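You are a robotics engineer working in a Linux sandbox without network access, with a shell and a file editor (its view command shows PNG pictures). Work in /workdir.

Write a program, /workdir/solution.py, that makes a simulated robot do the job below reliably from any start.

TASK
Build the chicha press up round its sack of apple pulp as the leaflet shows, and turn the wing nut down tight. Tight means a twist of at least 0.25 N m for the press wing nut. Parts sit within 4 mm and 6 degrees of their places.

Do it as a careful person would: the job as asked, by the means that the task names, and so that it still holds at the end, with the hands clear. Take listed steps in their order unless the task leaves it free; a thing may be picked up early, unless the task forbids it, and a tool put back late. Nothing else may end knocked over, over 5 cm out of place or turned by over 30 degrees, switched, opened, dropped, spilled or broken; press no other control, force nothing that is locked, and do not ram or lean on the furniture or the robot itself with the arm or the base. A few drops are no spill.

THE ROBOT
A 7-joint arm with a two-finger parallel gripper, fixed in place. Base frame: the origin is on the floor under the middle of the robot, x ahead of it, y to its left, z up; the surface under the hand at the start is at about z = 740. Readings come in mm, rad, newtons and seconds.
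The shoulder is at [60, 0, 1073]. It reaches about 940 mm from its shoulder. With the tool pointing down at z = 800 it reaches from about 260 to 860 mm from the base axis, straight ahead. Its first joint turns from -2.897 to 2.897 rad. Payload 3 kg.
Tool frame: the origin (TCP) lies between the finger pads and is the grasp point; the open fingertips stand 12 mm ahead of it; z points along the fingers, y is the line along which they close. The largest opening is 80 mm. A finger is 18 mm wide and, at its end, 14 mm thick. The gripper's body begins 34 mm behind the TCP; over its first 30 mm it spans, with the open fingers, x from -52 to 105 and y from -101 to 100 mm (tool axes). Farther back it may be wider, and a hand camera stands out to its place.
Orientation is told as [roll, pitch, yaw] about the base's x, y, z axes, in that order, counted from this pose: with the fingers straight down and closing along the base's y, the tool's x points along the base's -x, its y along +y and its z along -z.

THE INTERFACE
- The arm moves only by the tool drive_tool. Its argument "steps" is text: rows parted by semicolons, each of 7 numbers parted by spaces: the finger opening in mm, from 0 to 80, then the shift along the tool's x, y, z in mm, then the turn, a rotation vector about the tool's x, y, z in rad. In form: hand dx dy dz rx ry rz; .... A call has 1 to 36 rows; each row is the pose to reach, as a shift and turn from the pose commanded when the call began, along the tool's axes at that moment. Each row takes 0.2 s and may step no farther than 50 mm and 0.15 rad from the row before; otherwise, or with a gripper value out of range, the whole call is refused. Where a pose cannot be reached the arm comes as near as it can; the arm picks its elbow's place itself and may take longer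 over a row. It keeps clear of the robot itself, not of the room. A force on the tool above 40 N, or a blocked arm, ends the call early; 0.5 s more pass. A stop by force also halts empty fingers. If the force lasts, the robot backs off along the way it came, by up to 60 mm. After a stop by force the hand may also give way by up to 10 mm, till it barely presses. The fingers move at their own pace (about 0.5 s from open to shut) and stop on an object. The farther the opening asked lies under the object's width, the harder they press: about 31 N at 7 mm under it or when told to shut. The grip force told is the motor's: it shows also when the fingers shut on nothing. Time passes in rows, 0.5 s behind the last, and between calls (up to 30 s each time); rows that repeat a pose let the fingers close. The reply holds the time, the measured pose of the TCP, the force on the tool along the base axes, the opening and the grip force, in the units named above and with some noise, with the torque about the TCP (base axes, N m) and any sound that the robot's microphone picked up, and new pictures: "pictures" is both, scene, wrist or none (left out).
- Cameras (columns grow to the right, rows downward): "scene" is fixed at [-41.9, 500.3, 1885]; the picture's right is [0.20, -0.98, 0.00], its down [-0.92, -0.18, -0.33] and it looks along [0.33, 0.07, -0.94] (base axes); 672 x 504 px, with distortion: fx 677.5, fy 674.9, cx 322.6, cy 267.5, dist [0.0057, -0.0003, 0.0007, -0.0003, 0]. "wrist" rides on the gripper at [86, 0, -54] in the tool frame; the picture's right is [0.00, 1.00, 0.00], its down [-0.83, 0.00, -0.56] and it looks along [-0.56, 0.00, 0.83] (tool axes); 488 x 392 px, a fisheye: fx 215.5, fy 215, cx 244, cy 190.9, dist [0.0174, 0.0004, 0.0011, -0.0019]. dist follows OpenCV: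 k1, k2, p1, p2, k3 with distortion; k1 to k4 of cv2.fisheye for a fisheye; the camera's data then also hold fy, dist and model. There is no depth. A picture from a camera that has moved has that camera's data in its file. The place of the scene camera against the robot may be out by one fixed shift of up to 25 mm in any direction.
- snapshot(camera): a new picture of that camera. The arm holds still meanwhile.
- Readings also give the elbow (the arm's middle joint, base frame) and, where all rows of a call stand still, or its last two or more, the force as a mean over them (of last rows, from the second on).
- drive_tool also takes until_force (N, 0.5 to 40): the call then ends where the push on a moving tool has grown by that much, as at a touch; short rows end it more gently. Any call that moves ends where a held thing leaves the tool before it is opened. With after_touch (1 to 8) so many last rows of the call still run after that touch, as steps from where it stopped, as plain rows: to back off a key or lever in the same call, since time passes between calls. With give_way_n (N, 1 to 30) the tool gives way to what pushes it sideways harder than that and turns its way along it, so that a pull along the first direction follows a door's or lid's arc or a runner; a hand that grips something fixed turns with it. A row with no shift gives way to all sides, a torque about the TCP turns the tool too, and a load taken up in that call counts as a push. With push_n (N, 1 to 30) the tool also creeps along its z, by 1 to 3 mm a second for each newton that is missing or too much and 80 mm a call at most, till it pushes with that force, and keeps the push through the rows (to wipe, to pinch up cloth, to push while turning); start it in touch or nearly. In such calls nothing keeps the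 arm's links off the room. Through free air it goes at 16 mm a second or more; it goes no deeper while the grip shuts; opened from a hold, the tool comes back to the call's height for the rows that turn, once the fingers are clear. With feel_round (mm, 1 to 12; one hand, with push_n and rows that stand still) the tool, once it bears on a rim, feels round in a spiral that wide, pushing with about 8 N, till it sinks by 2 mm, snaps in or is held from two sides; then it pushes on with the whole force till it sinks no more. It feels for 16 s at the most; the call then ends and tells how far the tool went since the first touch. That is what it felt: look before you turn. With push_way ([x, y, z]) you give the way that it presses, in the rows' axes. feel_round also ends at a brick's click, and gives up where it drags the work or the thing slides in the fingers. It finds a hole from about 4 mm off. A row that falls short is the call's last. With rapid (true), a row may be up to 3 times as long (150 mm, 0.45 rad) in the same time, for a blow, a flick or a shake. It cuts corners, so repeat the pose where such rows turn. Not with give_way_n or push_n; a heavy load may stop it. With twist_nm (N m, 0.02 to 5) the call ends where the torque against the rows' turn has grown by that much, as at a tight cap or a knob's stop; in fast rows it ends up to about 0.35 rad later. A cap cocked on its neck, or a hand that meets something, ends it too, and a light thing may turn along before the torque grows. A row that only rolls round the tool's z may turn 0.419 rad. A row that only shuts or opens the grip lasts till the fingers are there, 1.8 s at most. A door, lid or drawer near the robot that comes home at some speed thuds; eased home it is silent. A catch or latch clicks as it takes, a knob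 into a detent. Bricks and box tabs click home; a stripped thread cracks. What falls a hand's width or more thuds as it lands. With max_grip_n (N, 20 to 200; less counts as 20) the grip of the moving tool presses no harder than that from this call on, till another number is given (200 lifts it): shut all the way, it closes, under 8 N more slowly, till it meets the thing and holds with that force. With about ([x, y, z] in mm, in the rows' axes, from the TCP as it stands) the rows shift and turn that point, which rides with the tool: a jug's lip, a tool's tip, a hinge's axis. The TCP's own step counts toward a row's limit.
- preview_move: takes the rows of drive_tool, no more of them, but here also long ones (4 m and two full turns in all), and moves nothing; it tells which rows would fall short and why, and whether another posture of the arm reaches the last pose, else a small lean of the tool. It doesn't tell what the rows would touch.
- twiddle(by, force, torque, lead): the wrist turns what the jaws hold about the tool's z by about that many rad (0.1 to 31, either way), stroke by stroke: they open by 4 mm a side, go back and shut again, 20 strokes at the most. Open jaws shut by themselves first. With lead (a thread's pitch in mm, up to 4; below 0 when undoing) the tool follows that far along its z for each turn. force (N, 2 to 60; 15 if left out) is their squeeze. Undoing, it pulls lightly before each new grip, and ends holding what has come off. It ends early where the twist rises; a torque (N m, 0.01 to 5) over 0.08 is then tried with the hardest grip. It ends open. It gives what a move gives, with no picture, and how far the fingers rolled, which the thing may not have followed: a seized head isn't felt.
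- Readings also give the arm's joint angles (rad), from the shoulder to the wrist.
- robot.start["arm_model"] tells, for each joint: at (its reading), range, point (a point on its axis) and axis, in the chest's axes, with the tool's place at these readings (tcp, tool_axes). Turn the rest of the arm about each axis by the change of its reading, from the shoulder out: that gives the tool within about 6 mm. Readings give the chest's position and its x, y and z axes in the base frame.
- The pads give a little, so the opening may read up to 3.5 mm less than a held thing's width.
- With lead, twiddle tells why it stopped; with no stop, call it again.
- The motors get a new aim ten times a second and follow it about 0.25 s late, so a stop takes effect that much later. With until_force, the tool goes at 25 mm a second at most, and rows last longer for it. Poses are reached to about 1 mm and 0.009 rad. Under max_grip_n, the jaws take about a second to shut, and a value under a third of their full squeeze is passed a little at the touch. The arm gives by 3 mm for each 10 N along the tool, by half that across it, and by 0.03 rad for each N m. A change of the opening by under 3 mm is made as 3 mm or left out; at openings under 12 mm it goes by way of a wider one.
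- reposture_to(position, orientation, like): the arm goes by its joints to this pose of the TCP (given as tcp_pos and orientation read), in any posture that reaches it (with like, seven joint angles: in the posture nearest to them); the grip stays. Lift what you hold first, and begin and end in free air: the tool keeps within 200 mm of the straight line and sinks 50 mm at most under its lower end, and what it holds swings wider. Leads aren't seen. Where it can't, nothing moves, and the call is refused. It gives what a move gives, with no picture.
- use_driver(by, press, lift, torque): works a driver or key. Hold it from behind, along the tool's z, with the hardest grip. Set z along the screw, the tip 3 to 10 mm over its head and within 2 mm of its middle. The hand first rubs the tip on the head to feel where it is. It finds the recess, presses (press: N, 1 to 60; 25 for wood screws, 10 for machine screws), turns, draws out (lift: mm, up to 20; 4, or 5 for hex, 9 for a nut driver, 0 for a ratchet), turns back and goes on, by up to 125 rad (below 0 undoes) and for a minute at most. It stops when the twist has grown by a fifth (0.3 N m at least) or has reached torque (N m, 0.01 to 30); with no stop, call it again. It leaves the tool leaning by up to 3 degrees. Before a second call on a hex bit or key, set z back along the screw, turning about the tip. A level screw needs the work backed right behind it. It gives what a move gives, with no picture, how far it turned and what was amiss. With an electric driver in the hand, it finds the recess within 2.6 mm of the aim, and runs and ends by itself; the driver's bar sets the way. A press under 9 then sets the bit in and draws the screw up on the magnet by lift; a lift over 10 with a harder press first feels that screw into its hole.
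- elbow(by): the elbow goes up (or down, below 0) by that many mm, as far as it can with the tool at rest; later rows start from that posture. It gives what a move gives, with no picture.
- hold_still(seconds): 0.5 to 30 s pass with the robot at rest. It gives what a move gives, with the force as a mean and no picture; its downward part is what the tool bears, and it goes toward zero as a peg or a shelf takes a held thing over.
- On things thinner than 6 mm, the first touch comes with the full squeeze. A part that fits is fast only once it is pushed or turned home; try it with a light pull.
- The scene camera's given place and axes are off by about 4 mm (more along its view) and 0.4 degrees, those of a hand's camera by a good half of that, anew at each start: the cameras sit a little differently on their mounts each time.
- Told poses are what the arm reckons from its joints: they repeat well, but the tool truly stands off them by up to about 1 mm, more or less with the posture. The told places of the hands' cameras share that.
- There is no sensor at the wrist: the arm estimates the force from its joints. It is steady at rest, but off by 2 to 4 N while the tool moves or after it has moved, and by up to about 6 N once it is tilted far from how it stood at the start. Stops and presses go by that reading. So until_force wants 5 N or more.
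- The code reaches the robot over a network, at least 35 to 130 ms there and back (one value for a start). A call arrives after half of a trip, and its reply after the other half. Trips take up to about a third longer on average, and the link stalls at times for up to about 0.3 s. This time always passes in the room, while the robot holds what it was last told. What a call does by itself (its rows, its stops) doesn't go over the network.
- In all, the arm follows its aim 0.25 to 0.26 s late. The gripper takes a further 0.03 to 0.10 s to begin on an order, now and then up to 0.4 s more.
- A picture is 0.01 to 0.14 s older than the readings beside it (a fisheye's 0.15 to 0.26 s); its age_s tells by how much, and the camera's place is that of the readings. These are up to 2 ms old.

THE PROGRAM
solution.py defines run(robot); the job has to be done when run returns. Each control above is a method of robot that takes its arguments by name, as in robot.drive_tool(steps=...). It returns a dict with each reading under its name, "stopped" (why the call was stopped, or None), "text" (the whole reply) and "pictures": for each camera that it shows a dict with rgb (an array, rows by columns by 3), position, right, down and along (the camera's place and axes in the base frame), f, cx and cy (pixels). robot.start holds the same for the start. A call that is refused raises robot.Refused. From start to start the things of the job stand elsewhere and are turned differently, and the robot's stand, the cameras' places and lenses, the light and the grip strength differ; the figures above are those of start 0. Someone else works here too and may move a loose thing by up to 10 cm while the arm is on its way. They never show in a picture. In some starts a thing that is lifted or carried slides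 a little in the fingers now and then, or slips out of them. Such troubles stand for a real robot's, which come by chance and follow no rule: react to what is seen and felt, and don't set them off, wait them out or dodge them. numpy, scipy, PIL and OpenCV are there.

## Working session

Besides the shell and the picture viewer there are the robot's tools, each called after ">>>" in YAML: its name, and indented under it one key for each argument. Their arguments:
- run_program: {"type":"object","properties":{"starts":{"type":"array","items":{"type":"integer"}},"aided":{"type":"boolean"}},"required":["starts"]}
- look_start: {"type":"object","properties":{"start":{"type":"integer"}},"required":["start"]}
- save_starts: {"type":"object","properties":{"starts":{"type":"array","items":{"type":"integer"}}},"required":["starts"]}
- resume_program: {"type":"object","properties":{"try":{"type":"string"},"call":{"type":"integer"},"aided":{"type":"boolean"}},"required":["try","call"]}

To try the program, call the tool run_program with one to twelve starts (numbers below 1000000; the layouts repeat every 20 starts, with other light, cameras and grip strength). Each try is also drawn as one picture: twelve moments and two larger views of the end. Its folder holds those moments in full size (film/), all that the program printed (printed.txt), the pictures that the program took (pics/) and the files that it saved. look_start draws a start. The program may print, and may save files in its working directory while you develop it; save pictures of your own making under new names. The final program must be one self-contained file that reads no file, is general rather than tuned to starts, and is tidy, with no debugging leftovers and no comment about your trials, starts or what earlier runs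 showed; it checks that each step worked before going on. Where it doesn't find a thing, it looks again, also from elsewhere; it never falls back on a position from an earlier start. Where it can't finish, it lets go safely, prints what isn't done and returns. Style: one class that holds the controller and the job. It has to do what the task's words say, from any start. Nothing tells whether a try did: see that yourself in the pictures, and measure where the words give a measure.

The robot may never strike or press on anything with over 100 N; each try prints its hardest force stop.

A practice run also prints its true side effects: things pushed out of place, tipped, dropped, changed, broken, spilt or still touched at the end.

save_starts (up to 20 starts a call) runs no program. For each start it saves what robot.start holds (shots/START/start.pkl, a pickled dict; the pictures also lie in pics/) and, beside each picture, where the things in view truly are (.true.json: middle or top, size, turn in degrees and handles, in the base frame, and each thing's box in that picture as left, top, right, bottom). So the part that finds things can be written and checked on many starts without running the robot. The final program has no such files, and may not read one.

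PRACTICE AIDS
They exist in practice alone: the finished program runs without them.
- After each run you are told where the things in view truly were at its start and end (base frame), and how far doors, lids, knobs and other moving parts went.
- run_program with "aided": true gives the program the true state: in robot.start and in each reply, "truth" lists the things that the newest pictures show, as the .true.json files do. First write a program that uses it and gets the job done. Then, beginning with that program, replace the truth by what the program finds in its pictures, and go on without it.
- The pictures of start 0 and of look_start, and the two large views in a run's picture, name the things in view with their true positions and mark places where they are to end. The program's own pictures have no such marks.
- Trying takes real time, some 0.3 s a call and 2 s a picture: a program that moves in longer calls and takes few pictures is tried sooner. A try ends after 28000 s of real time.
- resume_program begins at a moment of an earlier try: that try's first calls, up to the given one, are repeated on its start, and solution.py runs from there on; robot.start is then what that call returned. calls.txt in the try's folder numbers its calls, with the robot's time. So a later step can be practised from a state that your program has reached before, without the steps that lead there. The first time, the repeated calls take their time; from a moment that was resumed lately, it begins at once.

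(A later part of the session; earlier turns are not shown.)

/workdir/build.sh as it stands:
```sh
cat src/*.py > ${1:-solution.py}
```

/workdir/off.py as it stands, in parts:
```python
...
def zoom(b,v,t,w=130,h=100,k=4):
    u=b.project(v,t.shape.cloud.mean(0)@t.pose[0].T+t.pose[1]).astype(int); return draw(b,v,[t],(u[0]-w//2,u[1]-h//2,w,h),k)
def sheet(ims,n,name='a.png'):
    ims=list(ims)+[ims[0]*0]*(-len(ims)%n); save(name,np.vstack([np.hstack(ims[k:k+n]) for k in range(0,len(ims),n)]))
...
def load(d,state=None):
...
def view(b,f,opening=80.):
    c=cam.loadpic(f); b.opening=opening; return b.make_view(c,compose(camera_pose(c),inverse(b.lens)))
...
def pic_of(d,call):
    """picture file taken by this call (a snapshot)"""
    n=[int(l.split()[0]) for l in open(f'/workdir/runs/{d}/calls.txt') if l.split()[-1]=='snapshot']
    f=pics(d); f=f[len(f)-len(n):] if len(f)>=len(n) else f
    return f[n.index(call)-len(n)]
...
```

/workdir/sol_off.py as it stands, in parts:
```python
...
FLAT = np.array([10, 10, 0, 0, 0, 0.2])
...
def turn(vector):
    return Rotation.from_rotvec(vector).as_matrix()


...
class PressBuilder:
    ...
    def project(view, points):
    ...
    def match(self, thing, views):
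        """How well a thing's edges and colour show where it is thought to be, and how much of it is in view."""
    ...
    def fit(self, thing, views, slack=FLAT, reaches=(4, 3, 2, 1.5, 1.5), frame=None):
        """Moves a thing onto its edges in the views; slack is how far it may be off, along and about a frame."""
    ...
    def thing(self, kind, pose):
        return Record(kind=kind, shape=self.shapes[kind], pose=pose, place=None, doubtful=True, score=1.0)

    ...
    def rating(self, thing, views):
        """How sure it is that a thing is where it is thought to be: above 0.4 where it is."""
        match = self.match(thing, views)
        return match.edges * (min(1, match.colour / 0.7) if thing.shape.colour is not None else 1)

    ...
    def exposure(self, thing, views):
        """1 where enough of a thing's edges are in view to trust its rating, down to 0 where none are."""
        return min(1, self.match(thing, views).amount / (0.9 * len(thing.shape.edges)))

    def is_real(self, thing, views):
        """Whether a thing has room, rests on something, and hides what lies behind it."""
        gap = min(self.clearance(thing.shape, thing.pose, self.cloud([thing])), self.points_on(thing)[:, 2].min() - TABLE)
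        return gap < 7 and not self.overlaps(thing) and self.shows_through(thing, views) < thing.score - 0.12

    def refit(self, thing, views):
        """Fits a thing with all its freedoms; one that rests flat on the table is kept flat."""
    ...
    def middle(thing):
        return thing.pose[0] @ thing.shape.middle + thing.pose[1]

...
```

>>> run_program:
  starts: [114,120,121,122,124,125,126,130,135,139,129,133]
  aided: true

```text
start 114: the program ran to its end; ended at 1201 s after 596 calls; force stops 0; side effects: none; picture: runs/031_start114/film.png
truly, at the start (base frame, mm): oak stave middle [402.0, 243.0, 797.0], turned -93.0 degrees; oak stave middle [510.0, 561.0, 797.0], turned -101.0 degrees; oak stave middle [215.0, 524.0, 797.0], turned 134.0 degrees; oak stave middle [563.0, 494.0, 797.0], turned 16.0 degrees; oak stave middle [420.0, 653.0, 797.0], turned 117.0 degrees; oak stave middle [444.0, 461.0, 797.0], turned -118.0 degrees; oak stave middle [347.0, 424.0, 777.0], turned 47.0 degrees; oak stave middle [375.0, 400.0, 774.0], turned -121.0 degrees; oak stave middle [589.0, 552.0, 797.0], turned 162.0 degrees; oak stave middle [614.0, 466.0, 797.0], turned -42.0 degrees; iron hoop middle [861.0, 169.0, 749.0], turned -37.0 degrees; half plate middle [543.0, 161.0, 755.0], turned -161.0 degrees; press block middle [680.0, 422.0, 762.0], turned 143.0 degrees; half plate middle [733.0, -63.0, 755.0], turned -27.0 degrees; press block middle [620.0, 19.0, 762.0], turned -103.0 degrees; thrust washer middle [438.0, 238.0, 746.0], turned -42.0 degrees
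truly, at the end (base frame, mm): oak stave middle [582.0, 399.0, 848.0], turned -46.0 degrees; oak stave middle [474.0, 344.0, 847.0], turned 99.0 degrees; oak stave middle [528.0, 291.0, 847.0], turned -9.0 degrees; oak stave middle [492.0, 309.0, 847.0], turned 135.0 degrees; oak stave middle [594.0, 325.0, 847.0], turned 62.0 degrees; oak stave middle [600.0, 364.0, 847.0], turned -81.0 degrees; oak stave middle [480.0, 383.0, 847.0], turned 63.0 degrees; iron hoop middle [536.0, 354.0, 899.0], turned 109.0 degrees; half plate middle [517.0, 334.0, 880.0], turned 135.0 degrees; press block middle [522.0, 368.0, 911.0], turned 135.0 degrees; half plate middle [557.0, 374.0, 880.0], turned -45.0 degrees; press block middle [551.0, 339.0, 911.0], turned -45.0 degrees; thrust washer middle [536.0, 354.0, 940.0], turned -134.0 degrees; press wing nut middle [537.0, 354.0, 960.0], turned -107.0 degrees; stave rack middle [375.0, 474.0, 753.0], turned -45.0 degrees; stave rack middle [311.0, 538.0, 753.0], turned -45.0 degrees
Trying again: the fingers did not close on the stave.
The wing nut is tight. All parts are in place.

start 120: the program ran to its end; ended at 3045 s after 1364 calls; force stops 2, the hardest at 40 N; side effects: none; picture: runs/031_start120/film.png
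truly, at the start (base frame, mm): oak stave middle [205.0, 477.0, 797.0], turned -48.0 degrees; oak stave middle [403.0, 653.0, 797.0], turned -103.0 degrees; oak stave middle [273.0, 800.0, 797.0], turned -46.0 degrees; oak stave middle [312.0, 705.0, 797.0], turned -133.0 degrees; oak stave middle [433.0, 579.0, 797.0], turned -78.0 degrees; oak stave middle [226.0, 759.0, 797.0], turned 136.0 degrees; oak stave middle [167.0, 357.0, 797.0], turned 107.0 degrees; oak stave middle [369.0, 690.0, 797.0], turned -172.0 degrees; oak stave middle [173.0, 428.0, 757.0], turned 44.0 degrees; oak stave middle [158.0, 839.0, 797.0], turned -129.0 degrees; iron hoop middle [692.0, 358.0, 749.0], turned 15.0 degrees; half plate middle [300.0, 341.0, 755.0], turned -81.0 degrees; press block middle [545.0, 474.0, 762.0], turned -73.0 degrees; half plate middle [392.0, 190.0, 755.0], turned 124.0 degrees; press block middle [420.0, 410.0, 762.0], turned 161.0 degrees; thrust washer middle [188.0, 418.0, 746.0], turned 127.0 degrees
truly, at the end (base frame, mm): oak stave middle [269.0, 524.0, 847.0], turned 63.0 degrees; oak stave middle [335.0, 558.0, 847.0], turned -9.0 degrees; oak stave middle [388.0, 505.0, 847.0], turned 99.0 degrees; oak stave middle [382.0, 466.0, 847.0], turned -117.0 degrees; oak stave middle [297.0, 551.0, 847.0], turned 27.0 degrees; oak stave middle [370.0, 540.0, 847.0], turned -45.0 degrees; oak stave middle [354.0, 438.0, 847.0], turned -153.0 degrees; oak stave middle [315.0, 432.0, 847.0], turned 171.0 degrees; oak stave middle [281.0, 450.0, 847.0], turned -45.0 degrees; oak stave middle [262.0, 485.0, 847.0], turned -81.0 degrees; iron hoop middle [326.0, 494.0, 898.0], turned 25.0 degrees; half plate middle [346.0, 516.0, 880.0], turned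 -45.0 degrees; press block middle [341.0, 480.0, 911.0], turned -45.0 degrees; half plate middle [306.0, 475.0, 880.0], turned 135.0 degrees; press block middle [311.0, 510.0, 911.0], turned 135.0 degrees; thrust washer middle [325.0, 495.0, 940.0], turned -139.0 degrees
Trying again: the stave did not get through (stopped in row 5: the held thing left the tool; the commanded pose is now the measured one).
Trying again: the arm did not get to its goal (stopped in row 5: the held thing left the tool; the commanded pose is now the measured one).
Trying again: the arm did not get to its goal (stopped in row 29: the held thing left the tool; the commanded pose is now the measured one).
Trying again: the stave did not get through (stopped in row 4: the held thing left the tool; the commanded pose is now the measured one).
Trying again: the arm does not follow its path.
Trying again: the stave did not get through (stopped in row 5: the held thing left the tool; the commanded pose is now the measured one).
Trying again: the stave did not get through (stopped in row 5: the held thing left the tool; the commanded pose is now the measured one).
Trying again: the arm did not get to its goal (stopped in row 5: the held thing left the tool; the commanded pose is now the measured one).
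Trying again: the plate did not get through (stopped in row 4: the held thing left the tool; the commanded pose is now the measured one).
Trying again: the block did not get through (stopped in row 4: the held thing left the tool; the commanded pose is now the measured one).
The wing nut is tight. All parts are in place.

start 121: the program ran to its end; ended at 1209 s after 607 calls; force stops 1, the hardest at 40 N; side effects: none; picture: runs/031_start121/film.png
truly, at the start (base frame, mm): oak stave middle [371.0, 574.0, 797.0], turned 6.0 degrees; oak stave middle [395.0, 154.0, 797.0], turned 130.0 degrees; oak stave middle [428.0, 592.0, 797.0], turned 7.0 degrees; oak stave middle [509.0, 371.0, 797.0], turned 28.0 degrees; oak stave middle [434.0, 285.0, 797.0], turned 88.0 degrees; oak stave middle [619.0, 561.0, 797.0], turned -51.0 degrees; oak stave middle [398.0, 328.0, 797.0], turned 69.0 degrees; oak stave middle [341.0, 475.0, 797.0], turned -91.0 degrees; oak stave middle [678.0, 346.0, 797.0], turned 172.0 degrees; oak stave middle [731.0, 570.0, 797.0], turned -57.0 degrees; iron hoop middle [674.0, -149.0, 749.0], turned 128.0 degrees; half plate middle [471.0, 44.0, 755.0], turned 43.0 degrees; press block middle [788.0, 203.0, 762.0], turned 113.0 degrees; half plate middle [435.0, -152.0, 755.0], turned -82.0 degrees; press block middle [356.0, -134.0, 762.0], turned -161.0 degrees; thrust washer middle [622.0, 30.0, 746.0], turned 13.0 degrees
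truly, at the end (base frame, mm): oak stave middle [600.0, 160.0, 847.0], turned 18.0 degrees; oak stave middle [643.0, 220.0, 847.0], turned -90.0 degrees; oak stave middle [560.0, 159.0, 847.0], turned -18.0 degrees; oak stave middle [631.0, 257.0, 848.0], turned -54.0 degrees; oak stave middle [561.0, 281.0, 847.0], turned 19.0 degrees; oak stave middle [529.0, 257.0, 847.0], turned -126.0 degrees; oak stave middle [631.0, 182.0, 847.0], turned 54.0 degrees; oak stave middle [517.0, 220.0, 847.0], turned -91.0 degrees; oak stave middle [600.0, 280.0, 847.0], turned 161.0 degrees; oak stave middle [529.0, 182.0, 847.0], turned -55.0 degrees; iron hoop middle [581.0, 220.0, 899.0], turned 22.0 degrees; half plate middle [553.0, 219.0, 880.0], turned 90.0 degrees; press block middle [580.0, 241.0, 911.0], turned 90.0 degrees; half plate middle [609.0, 219.0, 880.0], turned -90.0 degrees; press block middle [581.0, 198.0, 911.0], turned 90.0 degrees; thrust washer middle [581.0, 219.0, 940.0], turned 127.0 degrees
Trying again: the stave did not get through (stopped in row 5: the held thing left the tool; the commanded pose is now the measured one).
The wing nut is tight. All parts are in place.

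start 122: the program ran to its end; ended at 1435 s after 715 calls; force stops 0; side effects: none; picture: runs/031_start122/film.png
truly, at the start (base frame, mm): oak stave middle [407.0, 426.0, 797.0], turned -151.0 degrees; oak stave middle [404.0, 532.0, 797.0], turned 60.0 degrees; oak stave middle [564.0, 597.0, 797.0], turned 146.0 degrees; oak stave middle [645.0, 352.0, 797.0], turned 169.0 degrees; oak stave middle [699.0, 339.0, 797.0], turned 126.0 degrees; oak stave middle [586.0, 354.0, 797.0], turned 155.0 degrees; oak stave middle [412.0, 343.0, 797.0], turned -57.0 degrees; oak stave middle [770.0, 496.0, 797.0], turned 149.0 degrees; oak stave middle [498.0, 354.0, 797.0], turned -26.0 degrees; oak stave middle [698.0, 570.0, 797.0], turned 93.0 degrees; iron hoop middle [863.0, -137.0, 749.0], turned 116.0 degrees; half plate middle [553.0, -108.0, 755.0], turned 99.0 degrees; press block middle [474.0, 116.0, 762.0], turned 129.0 degrees; half plate middle [506.0, -246.0, 755.0], turned 150.0 degrees; press block middle [801.0, 231.0, 762.0], turned 137.0 degrees; thrust washer middle [759.0, 50.0, 746.0], turned 83.0 degrees
truly, at the end (base frame, mm): oak stave middle [578.0, 257.0, 847.0], turned 55.0 degrees; oak stave middle [611.0, 161.0, 848.0], turned 162.0 degrees; oak stave middle [611.0, 280.0, 847.0], turned -162.0 degrees; oak stave middle [681.0, 257.0, 847.0], turned 127.0 degrees; oak stave middle [681.0, 182.0, 847.0], turned -126.0 degrees; oak stave middle [566.0, 220.0, 847.0], turned 89.0 degrees; oak stave middle [693.0, 220.0, 847.0], turned 90.0 degrees; oak stave middle [578.0, 183.0, 847.0], turned 127.0 degrees; iron hoop middle [631.0, 219.0, 899.0], turned -148.0 degrees; half plate middle [601.0,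 220.0, 880.0], turned 90.0 degrees; press block middle [629.0, 199.0, 911.0], turned 90.0 degrees; half plate middle [658.0, 220.0, 880.0], turned -90.0 degrees; press block middle [629.0, 241.0, 911.0], turned 90.0 degrees; thrust washer middle [630.0, 219.0, 940.0], turned -125.0 degrees; press wing nut middle [630.0, 220.0, 960.0], turned -128.0 degrees; stave rack middle [600.0, 420.0, 753.0], turned -90.0 degrees
Trying again: the arm did not get to its goal (stopped in row 7: the held thing left the tool; the commanded pose is now the measured one).
Trying again: the block did not get through (stopped in row 5: the held thing left the tool; the commanded pose is now the measured one).
Trying again: the nut is not where it was.
The wing nut is tight. All parts are in place.

start 124: the program ran to its end; ended at 1161 s after 570 calls; force stops 0; side effects: none; picture: runs/031_start124/film.png
truly, at the start (base frame, mm): oak stave middle [659.0, 368.0, 797.0], turned 74.0 degrees; oak stave middle [357.0, 434.0, 797.0], turned 107.0 degrees; oak stave middle [341.0, 309.0, 797.0], turned 44.0 degrees; oak stave middle [687.0, 234.0, 797.0], turned -135.0 degrees; oak stave middle [425.0, 429.0, 797.0], turned -6.0 degrees; oak stave middle [681.0, 540.0, 797.0], turned -24.0 degrees; oak stave middle [528.0, 686.0, 797.0], turned -17.0 degrees; oak stave middle [320.0, 539.0, 797.0], turned -16.0 degrees; oak stave middle [391.0, 360.0, 797.0], turned 82.0 degrees; oak stave middle [296.0, 592.0, 797.0], turned 55.0 degrees; iron hoop middle [704.0, -101.0, 749.0], turned -122.0 degrees; half plate middle [385.0, 150.0, 755.0], turned -116.0 degrees; press block middle [715.0, 122.0, 762.0], turned 53.0 degrees; half plate middle [449.0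, -164.0, 755.0], turned -92.0 degrees; press block middle [550.0, 123.0, 762.0], turned -93.0 degrees; thrust washer middle [386.0, 279.0, 746.0], turned 20.0 degrees
truly, at the end (base frame, mm): oak stave middle [510.0, 380.0, 847.0], turned -162.0 degrees; oak stave middle [479.0, 357.0, 847.0], turned 54.0 degrees; oak stave middle [593.0, 319.0, 847.0], turned -90.0 degrees; oak stave middle [581.0, 358.0, 847.0], turned -54.0 degrees; oak stave middle [466.0, 320.0, 847.0], turned -90.0 degrees; oak stave middle [479.0, 283.0, 847.0], turned 125.0 degrees; oak stave middle [550.0, 380.0, 847.0], turned -18.0 degrees; oak stave middle [510.0, 259.0, 847.0], turned -18.0 degrees; iron hoop middle [529.0, 320.0, 898.0], turned -63.0 degrees; half plate middle [502.0, 321.0, 880.0], turned 90.0 degrees; press block middle [530.0, 300.0, 911.0], turned -90.0 degrees; half plate middle [558.0, 320.0, 880.0], turned -90.0 degrees; press block middle [529.0, 341.0, 911.0], turned -90.0 degrees; thrust washer middle [530.0, 320.0, 940.0], turned 107.0 degrees; press wing nut middle [530.0, 320.0, 960.0], turned 64.0 degrees; stave rack middle [500.0, 520.0, 753.0], turned -90.0 degrees
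Trying again: the plate is not where it was.
The wing nut is tight. All parts are in place.

start 125: the program ran to its end; ended at 1649 s after 814 calls; force stops 0; side effects: none; picture: runs/031_start125/film.png
truly, at the start (base frame, mm): oak stave middle [3.0, 535.0, 797.0], turned -21.0 degrees; oak stave middle [102.0, 406.0, 797.0], turned 118.0 degrees; oak stave middle [239.0, 462.0, 797.0], turned -124.0 degrees; oak stave middle [386.0, 593.0, 797.0], turned 138.0 degrees; oak stave middle [49.0, 486.0, 797.0], turned 47.0 degrees; oak stave middle [415.0, 551.0, 797.0], turned 123.0 degrees; oak stave middle [191.0, 420.0, 797.0], turned 125.0 degrees; oak stave middle [137.0, 713.0, 756.0], turned 139.0 degrees; oak stave middle [70.0, 592.0, 797.0], turned -73.0 degrees; oak stave middle [288.0, 728.0, 797.0], turned 46.0 degrees; iron hoop middle [769.0, 357.0, 749.0], turned 24.0 degrees; half plate middle [554.0, 300.0, 755.0], turned 136.0 degrees; press block middle [645.0, 499.0, 762.0], turned 151.0 degrees; half plate middle [675.0, 5.0, 755.0], turned 134.0 degrees; press block middle [567.0, 429.0, 762.0], turned -135.0 degrees; thrust washer middle [367.0, 230.0, 746.0], turned -69.0 degrees
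truly, at the end (base frame, mm): oak stave middle [425.0, 368.0, 847.0], turned 27.0 degrees; oak stave middle [459.0, 434.0, 847.0], turned -81.0 degrees; oak stave middle [367.0, 480.0, 847.0], turned -153.0 degrees; oak stave middle [351.0, 380.0, 848.0], turned -45.0 degrees; oak stave middle [339.0, 453.0, 847.0], turned -117.0 degrees; oak stave middle [441.0, 470.0, 847.0], turned -45.0 degrees; oak stave middle [453.0, 395.0, 847.0], turned 63.0 degrees; oak stave middle [386.0, 362.0, 847.0], turned -9.0 degrees; oak stave middle [334.0, 414.0, 848.0], turned -81.0 degrees; iron hoop middle [397.0, 424.0, 899.0], turned -45.0 degrees; half plate middle [376.0, 405.0, 880.0], turned 135.0 degrees; press block middle [411.0, 410.0, 911.0], turned -45.0 degrees; half plate middle [415.0, 444.0, 880.0], turned -45.0 degrees; press block middle [381.0, 439.0, 911.0], turned -45.0 degrees; thrust washer middle [395.0, 425.0, 940.0], turned -59.0 degrees; press wing nut middle [395.0, 85.0, 754.0], turned -30.0 degrees
Giving up: a nut is nowhere to be found.
Not done: the wing nut is not tight. Parts not in place: nut.

start 126: the program ran to its end; ended at 1145 s after 602 calls; force stops 2, the hardest at 40 N; side effects: none; picture: runs/031_start126/film.png
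truly, at the start (base frame, mm): oak stave middle [466.0, 398.0, 797.0], turned -61.0 degrees; oak stave middle [674.0, 379.0, 797.0], turned -68.0 degrees; oak stave middle [466.0, 610.0, 797.0], turned -171.0 degrees; oak stave middle [659.0, 158.0, 797.0], turned 170.0 degrees; oak stave middle [647.0, 130.0, 797.0], turned -5.0 degrees; oak stave middle [370.0, 302.0, 797.0], turned 59.0 degrees; oak stave middle [384.0, 517.0, 797.0], turned -179.0 degrees; oak stave middle [724.0, 302.0, 797.0], turned -152.0 degrees; oak stave middle [396.0, 622.0, 797.0], turned -69.0 degrees; oak stave middle [718.0, 340.0, 797.0], turned -32.0 degrees; iron hoop middle [647.0, -194.0, 749.0], turned -167.0 degrees; half plate middle [464.0, 45.0, 755.0], turned -89.0 degrees; press block middle [800.0, 300.0, 762.0], turned -114.0 degrees; half plate middle [403.0, -115.0, 755.0], turned 79.0 degrees; press block middle [628.0, -33.0, 762.0], turned -11.0 degrees; thrust washer middle [642.0, 69.0, 746.0], turned -39.0 degrees
truly, at the end (base frame, mm): oak stave middle [529.0, 307.0, 847.0], turned -126.0 degrees; oak stave middle [561.0, 210.0, 847.0], turned 161.0 degrees; oak stave middle [560.0, 330.0, 847.0], turned 18.0 degrees; oak stave middle [631.0, 232.0, 847.0], turned 54.0 degrees; oak stave middle [516.0, 270.0, 847.0], turned 90.0 degrees; oak stave middle [528.0, 232.0, 847.0], turned 126.0 degrees; oak stave middle [631.0, 307.0, 847.0], turned -53.0 degrees; oak stave middle [643.0, 270.0, 847.0], turned 90.0 degrees; iron hoop middle [578.0, 270.0, 898.0], turned -141.0 degrees; half plate middle [552.0, 270.0, 880.0], turned 90.0 degrees; press block middle [580.0, 291.0, 911.0], turned 90.0 degrees; half plate middle [609.0, 270.0, 880.0], turned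 -90.0 degrees; press block middle [581.0, 250.0, 911.0], turned 90.0 degrees; thrust washer middle [580.0, 269.0, 940.0], turned 72.0 degrees; press wing nut middle [580.0, 270.0, 960.0], turned -122.0 degrees; stave rack middle [550.0, 470.0, 753.0], turned -90.0 degrees
Trying again: the plate did not get through (stopped in row 1: the force on the tool passed its limit at 40 N (the readings are from after the stop); the commanded pose is now the measured one).
The wing nut is tight. All parts are in place.

start 130: the program ran to its end; ended at 1285 s after 647 calls; force stops 0; side effects: none; picture: runs/031_start130/film.png
truly, at the start (base frame, mm): oak stave middle [340.0, 385.0, 797.0], turned -76.0 degrees; oak stave middle [626.0, 532.0, 797.0], turned 166.0 degrees; oak stave middle [388.0, 357.0, 797.0], turned -21.0 degrees; oak stave middle [355.0, 230.0, 797.0], turned -150.0 degrees; oak stave middle [298.0, 320.0, 797.0], turned 142.0 degrees; oak stave middle [299.0, 229.0, 797.0], turned 102.0 degrees; oak stave middle [653.0, 412.0, 797.0], turned 72.0 degrees; oak stave middle [342.0, 325.0, 797.0], turned -87.0 degrees; oak stave middle [540.0, 636.0, 797.0], turned -111.0 degrees; oak stave middle [683.0, 238.0, 756.0], turned 78.0 degrees; iron hoop middle [575.0, -114.0, 749.0], turned -92.0 degrees; half plate middle [355.0, 35.0, 755.0], turned 6.0 degrees; press block middle [653.0, 171.0, 762.0], turned 106.0 degrees; half plate middle [361.0, -203.0, 755.0], turned -20.0 degrees; press block middle [721.0, 65.0, 762.0], turned 42.0 degrees; thrust washer middle [528.0, 43.0, 746.0], turned 36.0 degrees
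truly, at the end (base frame, mm): oak stave middle [544.0, 270.0, 847.0], turned -90.0 degrees; oak stave middle [429.0, 233.0, 847.0], turned 126.0 degrees; oak stave middle [461.0, 330.0, 847.0], turned 18.0 degrees; oak stave middle [499.0, 330.0, 847.0], turned 162.0 degrees; oak stave middle [429.0, 308.0, 847.0], turned 54.0 degrees; oak stave middle [532.0, 233.0, 847.0], turned 54.0 degrees; oak stave middle [416.0, 270.0, 847.0], turned -90.0 degrees; oak stave middle [531.0, 307.0, 847.0], turned 126.0 degrees; oak stave middle [461.0, 210.0, 847.0], turned -18.0 degrees; oak stave middle [500.0, 210.0, 847.0], turned 18.0 degrees; iron hoop middle [479.0, 271.0, 898.0], turned -46.0 degrees; half plate middle [452.0, 271.0, 880.0], turned 90.0 degrees; press block middle [480.0, 292.0, 911.0], turned 90.0 degrees; half plate middle [509.0, 270.0, 880.0], turned -90.0 degrees; press block middle [481.0, 250.0, 911.0], turned -90.0 degrees; thrust washer middle [479.0, 270.0, 940.0], turned -72.0 degrees
Trying again: the stave did not get through (stopped in row 5: the held thing left the tool; the commanded pose is now the measured one).
Trying again: the stave did not get through (stopped in row 4: the held thing left the tool; the commanded pose is now the measured one).
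The wing nut is tight. All parts are in place.

start 135: the program ran to its end; ended at 1259 s after 584 calls; force stops 0; side effects: none; picture: runs/031_start135/film.png
truly, at the start (base frame, mm): oak stave middle [286.0, 677.0, 797.0], turned 104.0 degrees; oak stave middle [506.0, 559.0, 797.0], turned 174.0 degrees; oak stave middle [647.0, 257.0, 797.0], turned 62.0 degrees; oak stave middle [612.0, 680.0, 797.0], turned 96.0 degrees; oak stave middle [619.0, 526.0, 797.0], turned 24.0 degrees; oak stave middle [375.0, 401.0, 797.0], turned 110.0 degrees; oak stave middle [281.0, 329.0, 797.0], turned -59.0 degrees; oak stave middle [352.0, 705.0, 797.0], turned -180.0 degrees; oak stave middle [282.0, 608.0, 797.0], turned -173.0 degrees; oak stave middle [599.0, 633.0, 797.0], turned 58.0 degrees; iron hoop middle [605.0, -84.0, 749.0], turned 43.0 degrees; half plate middle [364.0, 162.0, 755.0], turned 118.0 degrees; press block middle [592.0, 245.0, 762.0], turned 177.0 degrees; half plate middle [292.0, -32.0, 755.0], turned -79.0 degrees; press block middle [520.0, 144.0, 762.0], turned -112.0 degrees; thrust washer middle [727.0, 222.0, 746.0], turned -127.0 degrees
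truly, at the end (base frame, mm): oak stave middle [429.0, 282.0, 847.0], turned 126.0 degrees; oak stave middle [532.0, 357.0, 847.0], turned -55.0 degrees; oak stave middle [460.0, 380.0, 847.0], turned -162.0 degrees; oak stave middle [661.0, 84.0, 797.0], turned -43.0 degrees; oak stave middle [544.0, 320.0, 847.0], turned 90.0 degrees; oak stave middle [358.0, 471.0, 745.0], turned 97.0 degrees; oak stave middle [500.0, 380.0, 847.0], turned -18.0 degrees; oak stave middle [417.0, 320.0, 847.0], turned 90.0 degrees; oak stave middle [429.0, 357.0, 847.0], turned 54.0 degrees; oak stave middle [532.0, 282.0, 847.0], turned 54.0 degrees; iron hoop middle [605.0, -84.0, 749.0], turned 43.0 degrees; half plate middle [364.0, 162.0, 755.0], turned 118.0 degrees; press block middle [592.0, 245.0, 762.0], turned 177.0 degrees; half plate middle [292.0, -32.0, 755.0], turned -79.0 degrees; press block middle [520.0, 144.0, 762.0], turned -112.0 degrees; thrust washer middle [727.0, 222.0, 746.0], turned -127.0 degrees
Trying again: a stave does not sit in its place.
Trying again: the fingers did not close on the stave.
Trying again: the stave is not where it was.
Trying again: the stave is not where it was.
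Trying again: the stave is not where it was.
Trying again: the stave is not where it was.
Trying again: the stave is not where it was.
Trying again: the arm did not get to its goal (None).
Trying again: the arm did not get to its goal (None).
Trying again: the arm did not get to its goal (None).
Trying again: the arm did not get to its goal (None).
Trying again: the arm did not get to its goal (None).
Trying again: the arm did not get to its goal (None).
Trying again: the arm did not get to its goal (None).
Trying again: the arm did not get to its goal (None).
Trying again: the arm did not get to its goal (None).
Giving up: a stave could not be put in its place.
Not done: the wing nut is not tight. Parts not in place: stave, stave, hoop, plate, plate, block, block, washer, nut.

start 139: the program ran to its end; ended at 1170 s after 602 calls; force stops 0; side effects: none; picture: runs/031_start139/film.png
truly, at the start (base frame, mm): oak stave middle [582.0, 135.0, 797.0], turned 157.0 degrees; oak stave middle [584.0, -165.0, 797.0], turned 176.0 degrees; oak stave middle [620.0, 115.0, 797.0], turned 28.0 degrees; oak stave middle [591.0, -375.0, 797.0], turned -100.0 degrees; oak stave middle [768.0, -178.0, 797.0], turned -146.0 degrees; oak stave middle [830.0, -109.0, 797.0], turned 141.0 degrees; oak stave middle [779.0, -50.0, 797.0], turned -43.0 degrees; oak stave middle [662.0, -342.0, 797.0], turned 44.0 degrees; oak stave middle [647.0, -286.0, 797.0], turned 46.0 degrees; oak stave middle [733.0, -14.0, 797.0], turned -130.0 degrees; iron hoop middle [322.0, -594.0, 749.0], turned -1.0 degrees; half plate middle [313.0, -256.0, 755.0], turned 129.0 degrees; press block middle [609.0, -488.0, 762.0], turned -133.0 degrees; half plate middle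 [86.0, -499.0, 755.0], turned 170.0 degrees; press block middle [352.0, -163.0, 762.0], turned 135.0 degrees; thrust washer middle [517.0, -419.0, 746.0], turned 17.0 degrees
truly, at the end (base frame, mm): oak stave middle [524.0, -198.0, 847.0], turned -27.0 degrees; oak stave middle [551.0, -226.0, 847.0], turned -63.0 degrees; oak stave middle [505.0, -317.0, 847.0], turned -171.0 degrees; oak stave middle [432.0, -245.0, 847.0], turned 81.0 degrees; oak stave middle [450.0, -209.0, 847.0], turned -135.0 degrees; oak stave middle [540.0, -300.0, 847.0], turned 45.0 degrees; oak stave middle [558.0, -264.0, 847.0], turned 82.0 degrees; oak stave middle [485.0, -192.0, 847.0], turned -171.0 degrees; iron hoop middle [496.0, -255.0, 898.0], turned -76.0 degrees; half plate middle [476.0, -236.0, 880.0], turned 45.0 degrees; press block middle [480.0, -269.0, 911.0], turned -135.0 degrees; half plate middle [516.0, -275.0, 880.0], turned -135.0 degrees; press block middle [509.0, -239.0, 911.0], turned 45.0 degrees; thrust washer middle [494.0, -256.0, 940.0], turned 117.0 degrees; press wing nut middle [495.0, -254.0, 960.0], turned -173.0 degrees; stave rack middle [615.0, -92.0, 753.0], turned -135.0 degrees
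The wing nut is tight. All parts are in place.

start 129: the program ran to its end; ended at 4147 s after 1823 calls; force stops 0; side effects: press stave3 on the floor; picture: runs/031_start129/film.png
truly, at the start (base frame, mm): oak stave middle [353.0, -404.0, 784.0], turned -90.0 degrees; oak stave middle [443.0, -456.0, 797.0], turned 51.0 degrees; oak stave middle [374.0, -309.0, 797.0], turned 146.0 degrees; oak stave middle [555.0, -339.0, 797.0], turned 160.0 degrees; oak stave middle [640.0, -682.0, 797.0], turned 116.0 degrees; oak stave middle [436.0, -660.0, 797.0], turned 96.0 degrees; oak stave middle [439.0, -352.0, 797.0], turned 3.0 degrees; oak stave middle [691.0, -569.0, 797.0], turned 86.0 degrees; oak stave middle [464.0, -531.0, 797.0], turned 92.0 degrees; oak stave middle [409.0, -378.0, 745.0], turned -155.0 degrees; iron hoop middle [-135.0, -608.0, 749.0], turned 78.0 degrees; half plate middle [200.0, -381.0, 755.0], turned -175.0 degrees; press block middle [301.0, -688.0, 762.0], turned -99.0 degrees; half plate middle [94.0, -587.0, 755.0], turned 88.0 degrees; press block middle [186.0, -697.0, 762.0], turned -62.0 degrees; thrust washer middle [21.0, -371.0, 746.0], turned 44.0 degrees
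truly, at the end (base frame, mm): oak stave middle [320.0, -467.0, 847.0], turned 0.0 degrees; oak stave middle [381.0, -511.0, 847.0], turned 108.0 degrees; oak stave middle [260.0, -510.0, 847.0], turned 72.0 degrees; oak stave middle [282.0, -582.0, 847.0], turned 144.0 degrees; oak stave middle [357.0, -582.0, 847.0], turned -144.0 degrees; oak stave middle [320.0, -594.0, 847.0], turned -180.0 degrees; oak stave middle [358.0, -478.0, 847.0], turned -36.0 degrees; oak stave middle [380.0, -550.0, 847.0], turned 72.0 degrees; oak stave middle [283.0, -479.0, 847.0], turned 36.0 degrees; iron hoop middle [-135.0, -608.0, 749.0], turned 78.0 degrees; half plate middle [200.0, -381.0, 755.0], turned -175.0 degrees; press block middle [301.0, -688.0, 762.0], turned -99.0 degrees; half plate middle [94.0, -587.0, 755.0], turned 88.0 degrees; press block middle [186.0, -697.0, 762.0], turned -62.0 degrees; thrust washer middle [21.0, -371.0, 746.0], turned 44.0 degrees; press wing nut middle [-156.0, -433.0, 754.0], turned -163.0 degrees
Trying again: the stave did not get through (stopped in row 4: the held thing left the tool; the commanded pose is now the measured one).
Trying again: the stave did not get through (stopped in row 4: the held thing left the tool; the commanded pose is now the measured one).
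Trying again: the stave did not get through (stopped in row 4: the held thing left the tool; the commanded pose is now the measured one).
Trying again: the arm did not get to its goal (stopped in row 8: the held thing left the tool; the commanded pose is now the measured one).
Giving up: a stave is nowhere to be found.
Not done: the wing nut is not tight. Parts not in place: stave, hoop, plate, plate, block, block, washer, nut.

start 133: the program ran to its end; ended at 1563 s after 858 calls; force stops 0; side effects: none; picture: runs/031_start133/film.png
truly, at the start (base frame, mm): oak stave middle [701.0, 191.0, 797.0], turned 136.0 degrees; oak stave middle [360.0, -112.0, 809.0], turned -53.0 degrees; oak stave middle [383.0, 102.0, 753.0], turned 69.0 degrees; oak stave middle [319.0, 301.0, 797.0], turned 16.0 degrees; oak stave middle [497.0, -225.0, 745.0], turned -177.0 degrees; oak stave middle [298.0, -41.0, 797.0], turned 39.0 degrees; oak stave middle [460.0, 350.0, 797.0], turned 26.0 degrees; oak stave middle [640.0, 18.0, 797.0], turned -103.0 degrees; oak stave middle [588.0, 79.0, 797.0], turned -68.0 degrees; oak stave middle [694.0, -43.0, 797.0], turned 76.0 degrees; iron hoop middle [618.0, -439.0, 749.0], turned 84.0 degrees; half plate middle [350.0, 53.0, 755.0], turned 58.0 degrees; press block middle [652.0, -124.0, 762.0], turned -135.0 degrees; half plate middle [449.0, -410.0, 755.0], turned -36.0 degrees; press block middle [561.0, -236.0, 762.0], turned -31.0 degrees; thrust washer middle [370.0, -129.0, 746.0], turned -48.0 degrees
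truly, at the end (base frame, mm): oak stave middle [478.0, 7.0, 847.0], turned 54.0 degrees; oak stave middle [593.0, -30.0, 847.0], turned -90.0 degrees; oak stave middle [479.0, -67.0, 847.0], turned -54.0 degrees; oak stave middle [581.0, -67.0, 847.0], turned 54.0 degrees; oak stave middle [466.0, -30.0, 847.0], turned -90.0 degrees; oak stave middle [510.0, 30.0, 847.0], turned 18.0 degrees; oak stave middle [582.0, 7.0, 847.0], turned 126.0 degrees; iron hoop middle [529.0, -29.0, 898.0], turned 91.0 degrees; half plate middle [558.0, -30.0, 880.0], turned -90.0 degrees; press block middle [528.0, -9.0, 911.0], turned 90.0 degrees; half plate middle [502.0, -30.0, 880.0], turned 90.0 degrees; press block middle [529.0, -52.0, 911.0], turned 90.0 degrees; thrust washer middle [530.0, -30.0, 940.0], turned -149.0 degrees; press wing nut middle [530.0, -30.0, 960.0], turned -159.0 degrees; stave rack middle [500.0, 170.0, 753.0], turned -90.0 degrees; stave rack middle [500.0, 260.0, 753.0], turned -90.0 degrees
Trying again: the fingers did not close on the stave.
Trying again: the washer did not get through (stopped in row 5: the held thing left the tool; the commanded pose is now the measured one).
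The wing nut is tight. All parts are in place.
```

```bash
cd /workdir; cat lg.sh; for s in 114 120 121 122 124 125 126 130 135 139 129 133; do echo "== $s: $(grep -c straight runs/031_start$s/log.txt) straight, $(grep -c 'straight.*held' runs/031_start$s/log.txt) held"; grep -h "leant\|blocked\|brush" runs/031_start$s/log.txt | cut -c1-260 | head -5; done
```

```text
grep -n "" runs/$1/log.txt | grep -v "seat fit [a-z]* True\|track \[\|posture\|hold \[\|held at\|   open \|nut spin\|wings off\|examine\|as much as was ask\|rested" | cut -c1-${2:-200}
== 114: 3 straight, 3 held
== 120: 42 straight, 5 held
== 121: 6 straight, 2 held
== 122: 7 straight, 2 held
== 124: 4 straight, 1 held
== 125: 12 straight, 1 held
== 126: 5 straight, 1 held
== 130: 5 straight, 0 held
== 135: 10 straight, 2 held
== 139: 4 straight, 2 held
== 129: 34 straight, 3 held
== 133: 11 straight, 2 held
```

```bash
cd /workdir && grep -n "" runs/031_start125/log.txt | cut -c1-220 | grep -i "scanned\|inspect\|missing\|UNKNOWN\|press \[" | head -80
```

```text
2:press [395.2 424.5 740. ] -135.0 mount [ 0.1  3.2 -1.3] call 33
3: inspect [674.3   5.7 755.5] before: missing  | low [('plate', 0.55, array([674.,   6., 756.])), ('nut', 0.59, array([395.,  85., 754.]))]
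5:   -> missing  | low [('nut', 0.59, array([395.,  85., 754.]))] call 42
6: inspect [394.7  85.1 754. ] before: missing  | low [('nut', 0.59, array([395.,  85., 754.]))]
9:   -> missing nut:1 | low [] call 50
10: inspect [399.2  83.6 760.5] before: missing nut:1 | low []
13:   -> missing nut:1 | low [] call 58
14: inspect [431.7 521.3 762.7] before: missing nut:1 | low []
17:   -> missing nut:1 | low [] call 74
18:   UNKNOWN nut (array([395.,  85., 754.]), 'press frame', array([240. , 240.1,  14. ]), -30.0, 0)
19: inspect [451.6 155.7 770. ] before: missing nut:1 | low []
20:   -> missing nut:1 | low [] call 82
21: inspect [260.8 290.2 770. ] before: missing nut:1 | low []
22:   -> missing nut:1 | low [] call 94
23: inspect [642.7 346.5 770. ] before: missing nut:1 | low []
26:   -> missing nut:1 | low [] call 102
27:scanned, missing nut:1 | low [] call 102 cpu 76
178:   -> press: open 6 missing nut:1 | low [] call 368
179:   UNKNOWN nut (array([395.,  85., 754.]), 'press frame', array([240. , 240.1,  14. ]), -30.0, 0)
197:   -> press: open 5 missing nut:1 | low [] call 399
217:   -> press: open 4 missing nut:1 | low [] call 429
239:   -> press: open 3 missing nut:1 | low [] call 459
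271:   -> press: open 2 missing nut:1 | low [] call 509
286: inspect [386.6  89.9 770.5] before: missing nut:1 | low []
287:   -> missing nut:1 | low [] call 552
288:   UNKNOWN nut (array([395.,  85., 754.]), 'press frame', array([240. , 240.1,  14. ]), -30.0, 0)
289: inspect [260.8 290.2 770. ] before: missing nut:1 | low []
291:   -> missing nut:1 | low [] call 566
292: inspect [642.7 346.5 770. ] before: missing nut:1 | low []
295:   -> missing nut:1 | low [] call 578
296:   UNKNOWN nut (array([395.,  85., 754.]), 'press frame', array([240. , 240.1,  14. ]), -30.0, 0)
297: inspect [317.7 672.  770. ] before: missing nut:1 | low []
298:   -> missing nut:1 | low [] call 586
299:   UNKNOWN nut (array([395.,  85., 754.]), 'press frame', array([240. , 240.1,  14. ]), -30.0, 0)
300:scanned, missing nut:1 | low [] call 586 cpu 195
313:   -> press: open 1 missing nut:1 | low [] call 596
318: inspect [396.5  84.  765.5] before: missing nut:1 | low []
323:   -> missing nut:1 | low [] call 625
324:   UNKNOWN nut (array([395.,  85., 754.]), 'press frame', array([240. , 240.1,  14. ]), -30.0, 0)
325: inspect [642.7 346.5 770. ] before: missing nut:1 | low []
328:   -> missing nut:1 | low [] call 641
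329:   UNKNOWN nut (array([395.,  85., 754.]), 'press frame', array([240. , 240.1,  14. ]), -30.0, 0)
330: inspect [317.7 672.  770. ] before: missing nut:1 | low []
331:   -> missing nut:1 | low [] call 649
332:   UNKNOWN nut (array([395.,  85., 754.]), 'press frame', array([240. , 240.1,  14. ]), -30.0, 0)
333: inspect [176.3 813.5 770. ] before: missing nut:1 | low []
334:   -> missing nut:1 | low [] call 657
335:   UNKNOWN nut (array([395.,  85., 754.]), 'press frame', array([240. , 240.1,  14. ]), -30.0, 0)
336:scanned, missing nut:1 | low [] call 657 cpu 219
349:   -> press: open 1 missing nut:1 | low [] call 667
357: inspect [394.7  84.4 754. ] before: missing  | low [('nut', 0.59, array([395.,  84., 754.]))]
362:   -> missing nut:1 | low [] call 702
363:   UNKNOWN nut (array([395.,  85., 754.]), 'press frame', array([240. , 240.1,  14. ]), -30.0, 0)
364: inspect [397.7  83.4 760. ] before: missing nut:1 | low []
369:   -> missing nut:1 | low [] call 710
370:   UNKNOWN nut (array([395.,  85., 754.]), 'press frame', array([240. , 240.1,  14. ]), -30.0, 0)
371: inspect [ -0.6 636.9 770. ] before: missing nut:1 | low []
372:   -> missing nut:1 | low [] call 718
373:   UNKNOWN nut (array([395.,  85., 754.]), 'press frame', array([240. , 240.1,  14. ]), -30.0, 0)
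374: inspect [784.  204.9 770. ] before: missing nut:1 | low []
376:   -> missing nut:1 | low [] call 726
377:   UNKNOWN nut (array([395.,  85., 754.]), 'press frame', array([240. , 240.1,  14. ]), -30.0, 0)
378: inspect [317.7 672.  770. ] before: missing nut:1 | low []
379:   -> missing nut:1 | low [] call 734
380:   UNKNOWN nut (array([395.,  85., 754.]), 'press frame', array([240. , 240.1,  14. ]), -30.0, 0)
381:scanned, missing nut:1 | low [] call 734 cpu 244
391:   -> press: open 1 missing nut:1 | low [] call 744
392: inspect [392.4  87.8 762.2] before: missing nut:1 | low []
393:   -> missing nut:1 | low [] call 771
394:   UNKNOWN nut (array([395.,  85., 754.]), 'press frame', array([240. , 240.1,  14. ]), -30.0, 0)
395: inspect [126.6 481.2 770. ] before: missing nut:1 | low []
396:   -> missing nut:1 | low [] call 779
397:   UNKNOWN nut (array([395.,  85., 754.]), 'press frame', array([240. , 240.1,  14. ]), -30.0, 0)
398: inspect [451.6 155.7 770. ] before: missing nut:1 | low []
403:   -> missing nut:1 | low [] call 787
404:   UNKNOWN nut (array([395.,  85., 754.]), 'press frame', array([240. , 240.1,  14. ]), -30.0, 0)
405: inspect [260.8 290.2 770. ] before: missing nut:1 | low []
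408:   -> missing nut:1 | low [] call 803
409:scanned, missing nut:1 | low [] call 803 cpu 272
419:   -> press: open 1 missing nut:1 | low [] call 813
```

```bash
cd /workdir && sed -n 1,16p runs/031_start125/log.txt | cut -c1-250; sed -n 38,60p runs/031_start125/calls.txt | cut -c1-150; ls runs/031_start125/pics | head -40; sed -n 80,140p off.py
```

```text
   (posture) [ 0.7 -0.  -0.6 -0.  -0.1  0.   0.1] 20
press [395.2 424.5 740. ] -135.0 mount [ 0.1  3.2 -1.3] call 33
 inspect [674.3   5.7 755.5] before: missing  | low [('plate', 0.55, array([674.,   6., 756.])), ('nut', 0.59, array([395.,  85., 754.]))]
   (posture) [ 0.6  0.1 -0.6 -0.   0.4  0.1 -0.3] 35
   -> missing  | low [('nut', 0.59, array([395.,  85., 754.]))] call 42
 inspect [394.7  85.1 754. ] before: missing  | low [('nut', 0.59, array([395.,  85., 754.]))]
   (posture) [-0.6 -0.   0.6 -0.   0.2  0.  -0.1] 47
   (posture) [-0.8 -0.1  0.9 -0.   0.3  0.  -0.2] 49
   -> missing nut:1 | low [] call 50
 inspect [399.2  83.6 760.5] before: missing nut:1 | low []
   (posture) [-0.8 -0.1  0.9 -0.   0.3  0.  -0.2] 51
   (posture) [-0.6 -0.   0.6 -0.   0.2  0.  -0.1] 53
   -> missing nut:1 | low [] call 58
 inspect [431.7 521.3 762.7] before: missing nut:1 | low []
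   straight [-0.5  0.1  0.6 -0.  -0.3  0.   0.2] -> [-0.  0.  0. -0. -0.  0.  0.] calls 2 secs 2.5 
   straight [ 0.5  0.1 -0.6 -0.   0.3  0.  -0.2] -> [-0.  0.  0. -0. -0.  0.  0.] calls 2 secs 2.5 
38 102.2 s snapshot
39 106.3 s drive_tool
40 106.4 s snapshot
41 110.5 s drive_tool
42 110.5 s snapshot
43 113.4 s drive_tool
44 113.4 s snapshot
45 117.5 s drive_tool
46 117.6 s snapshot
47 121.7 s drive_tool
48 121.7 s snapshot
49 125.8 s drive_tool
50 125.9 s snapshot
51 132.4 s drive_tool
52 132.4 s snapshot
53 136.6 s drive_tool
54 136.6 s snapshot
55 140.7 s drive_tool
56 140.9 s snapshot
57 145.0 s drive_tool
58 145.1 s snapshot
59 153.6 s drive_tool
60 154.8 s reposture_to
000_scene.json
000_scene.png
000_wrist.json
000_wrist.png
002_wrist.json
002_wrist.png
005_wrist.json
005_wrist.png
007_wrist.json
007_wrist.png
010_wrist.json
010_wrist.png
012_wrist.json
012_wrist.png
015_wrist.json
015_wrist.png
017_wrist.json
017_wrist.png
021_wrist.json
021_wrist.png
024_wrist.json
024_wrist.png
026_wrist.json
026_wrist.png
029_wrist.json
029_wrist.png
031_wrist.json
031_wrist.png
034_wrist.json
034_wrist.png
036_wrist.json
036_wrist.png
039_wrist.json
039_wrist.png
041_wrist.json
041_wrist.png
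045_wrist.json
045_wrist.png
048_wrist.json
048_wrist.png
    n=[int(l.split()[0]) for l in open(f'/workdir/runs/{d}/calls.txt') if l.split()[-1]=='snapshot']
    f=pics(d); f=f[len(f)-len(n):] if len(f)>=len(n) else f
    return f[n.index(call)-len(n)]
from scipy.spatial import ConvexHull
_HULL={}
def hull_com(kind):
    if kind not in _HULL:
        f=SH[kind]; g=np.random.default_rng(0).uniform(f.cloud.min(0),f.cloud.max(0),(200000,3)); g=g[np.min([gap_to(s,g) for s in f.solids],0)<0]
        c=np.vstack([outline(s,1.5)[0][:,:3] for s in f.solids]); _HULL[kind]=c[ConvexHull(c).vertices]-g.mean(0),g.mean(0)
    return _HULL[kind]
def topple(kind,pose):
    """quasi-static rest on the table"""
    h,com=hull_com(kind); R=pose[0]; at=R@com+pose[1]; rg=np.random.default_rng(0)
    for step in (.03,)*120+(.01,)*30+(.002,)*40+(.0004,)*30:
        a=rg.uniform(0,6.3)+np.arange(48)*np.pi/24; T=np.concatenate([[R],turn(step*np.c_[np.cos(a),np.sin(a),0*a])@R]); R=T[(-(T[:,2]@h.T).min(1)).argmin()]
    k=abs(R[2]).argmax()
    if abs(R[2,k])>.9995: R=turn(np.cross(R[:,k]*np.sign(R[2,k]),Z))@R
    return R,np.r_[(at-R@com)[:2],TABLE-(h@R[2]).min()-R[2]@com]
tl=lambda p: np.degrees(np.arccos(min(1,-p[0][2,2])))
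ptl=lambda p: np.degrees(np.arccos(np.clip(p[0][2,2],-1,1)))
def ladder(b,pl,out,n_max=6):
    b.take_stock=b.tour=lambda *k:None
    for n in range(n_max):
        parts=b.candidates(pl); pl.limit=AWKWARD+(0 if pl.kind=='nut' else 2*n)
        if not parts: out.append(pl.kind+':none'); return False
        t1=time.time(); p=next(b.moves(parts,pl),None)
        if p is None:
            s=next(filter(None,(b.plan_shove(x,pl) for x in parts)),None)
            if s:
                x=s.part; out.append('%s SHOVE(%s tilt %d %.0fs)'%(x.kind,(s.shift@b.press.pose[0])[:2].round(),tl(s.start),time.time()-t1)); b.nooks.append(b.middle(x)); x.pose=shifted(x.pose,s.shift); continue
            p=next(b.moves(b.neighbours(parts),pl),None)
        if p is None: x=parts[0]; out.append(x.kind+' STUCK'); x.pose=pl.poses[0]; x.place=pl; return False
        x=p.part; x.pose=p.end.part
        if p.place is pl:
            x.place=pl; out.append('%s%.0f(t%d w%d d%.0f)'%(pl.kind[0],p.cost,tl(p.end.tool),p.grasp.width,p.end.drop) if p.cost>8 or n else 'f' if p.grasp.width==11 else '%.0f'%p.end.drop); return True
        lv='L' if p.start.opening-p.grasp.width>14 else ''
        if p.place.tilted:
            x.pose=topple(x.kind,x.pose); out.append('%s TIP%s(%.0f w%d t%d,%d %d->%d %.0fs)'%(x.kind,lv,p.cost,p.grasp.width,tl(p.start.tool),tl(p.end.tool),ptl(p.end.part),ptl(x.pose),time.time()-t1))
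        else: out.append('%s PARK%s(%.0f w%d t%d,%d z%.0f %.0fs)'%(x.kind,lv,p.cost,p.grasp.width,tl(p.start.tool),tl(p.end.tool),abs(x.pose[0][2,2]),time.time()-t1))
    out.append('LOOP'); x.pose=pl.poses[0]; x.place=pl
    return False
```

```bash
cd /workdir && export OMP_NUM_THREADS=1 OPENBLAS_NUM_THREADS=1 && ls runs/031_start125/*.pkl | head -30 && cat > t54.py <<'EOF'
from off import *
d='031_start125'
b=load(d,0)
vs=[view(b,pic_of(d,c)) for c in (44,46,48,50)]
print([ (t.kind) for t in b.things].count('nut'))
nut=b.thing('nut',(turn(np.radians(-30)*Z),np.array([395.,85,740])))
b.fit(nut,vs,FLAT)
print(nut.pose[1],b.match(nut,vs),b.rating(nut,vs),b.exposure(nut,vs), b.white)
for v in vs: print(b.match(nut,[v]))
ims=[zoom(b,v,nut,160,120,3) for v in vs]
cols=[]
for v in vs:
    u=b.project(v,b.middle(nut)).astype(int); x=max(0,min(u[0]-80,488-160)); y=max(0,min(u[1]-60,392-120))
    c=np.array([[90,90,90],[220,180,80],[120,60,20],[255,0,0]],np.uint8)[v.colours[y:y+120,x:x+160]]
    cols.append(cv2.resize(c,None,fx=3,fy=3,interpolation=cv2.INTER_NEAREST))
sheet(ims+cols,4)
b.refit(nut,vs); print('refit',nut.pose,b.rating(nut,vs),b.is_real(nut,vs) if setattr(nut,'score',b.rating(nut,vs)) is None else 0)
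EOF
python t54.py
```

```text
runs/031_start125/end_0814.pkl
runs/031_start125/exam_0368.pkl
runs/031_start125/exam_0399.pkl
runs/031_start125/exam_0429.pkl
runs/031_start125/exam_0459.pkl
runs/031_start125/exam_0509.pkl
runs/031_start125/exam_0596.pkl
runs/031_start125/exam_0667.pkl
runs/031_start125/exam_0744.pkl
runs/031_start125/exam_0813.pkl
runs/031_start125/state_0106.pkl
runs/031_start125/state_0126.pkl
runs/031_start125/state_0149.pkl
runs/031_start125/state_0167.pkl
runs/031_start125/state_0187.pkl
runs/031_start125/state_0208.pkl
runs/031_start125/state_0227.pkl
runs/031_start125/state_0245.pkl
runs/031_start125/state_0261.pkl
runs/031_start125/state_0279.pkl
runs/031_start125/state_0301.pkl
runs/031_start125/state_0322.pkl
runs/031_start125/state_0368.pkl
runs/031_start125/state_0399.pkl
runs/031_start125/state_0429.pkl
runs/031_start125/state_0459.pkl
runs/031_start125/state_0509.pkl
runs/031_start125/truth.pkl
0
[394.8   85.32 740.  ] namespace(edges=np.float64(0.6491878651513183), colour=np.float64(0.795401212464576), amount=np.float64(368.7113944985477)) 0.6491878651513183 0.7039163697948599 [-0.05 -0.04]
namespace(edges=np.float64(0.6305333145165379), colour=np.float64(0.8342803017154371), amount=np.float64(87.81526257198506))
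namespace(edges=np.float64(0.6558317228084068), colour=np.float64(0.7575684934627965), amount=np.float64(95.37685440482143))
namespace(edges=np.float64(0.6647735943846211), colour=np.float64(0.7685554504473553), amount=np.float64(86.90646361739542))
namespace(edges=np.float64(0.6069239258849212), colour=np.float64(0.8175343636756286), amount=np.float64(98.61281390434577))
refit (array([[ 0.86,  0.5 , -0.  ],
       [-0.5 ,  0.86,  0.  ],
       [ 0.  , -0.  ,  1.  ]]), array([394.87,  85.26, 740.  ])) 0.6510356543309045 True
```

View /workdir/a.png

```text
The path /workdir/a.png does not exist. Please provide a valid path.
```

```bash
cd /workdir && grep -n "def save" -A4 cam.py
```

```text
49:def save(n,im): cv2.imwrite('/workdir/v/'+n,np.ascontiguousarray(im[:,:,::-1]) if im.ndim==3 else im)
```

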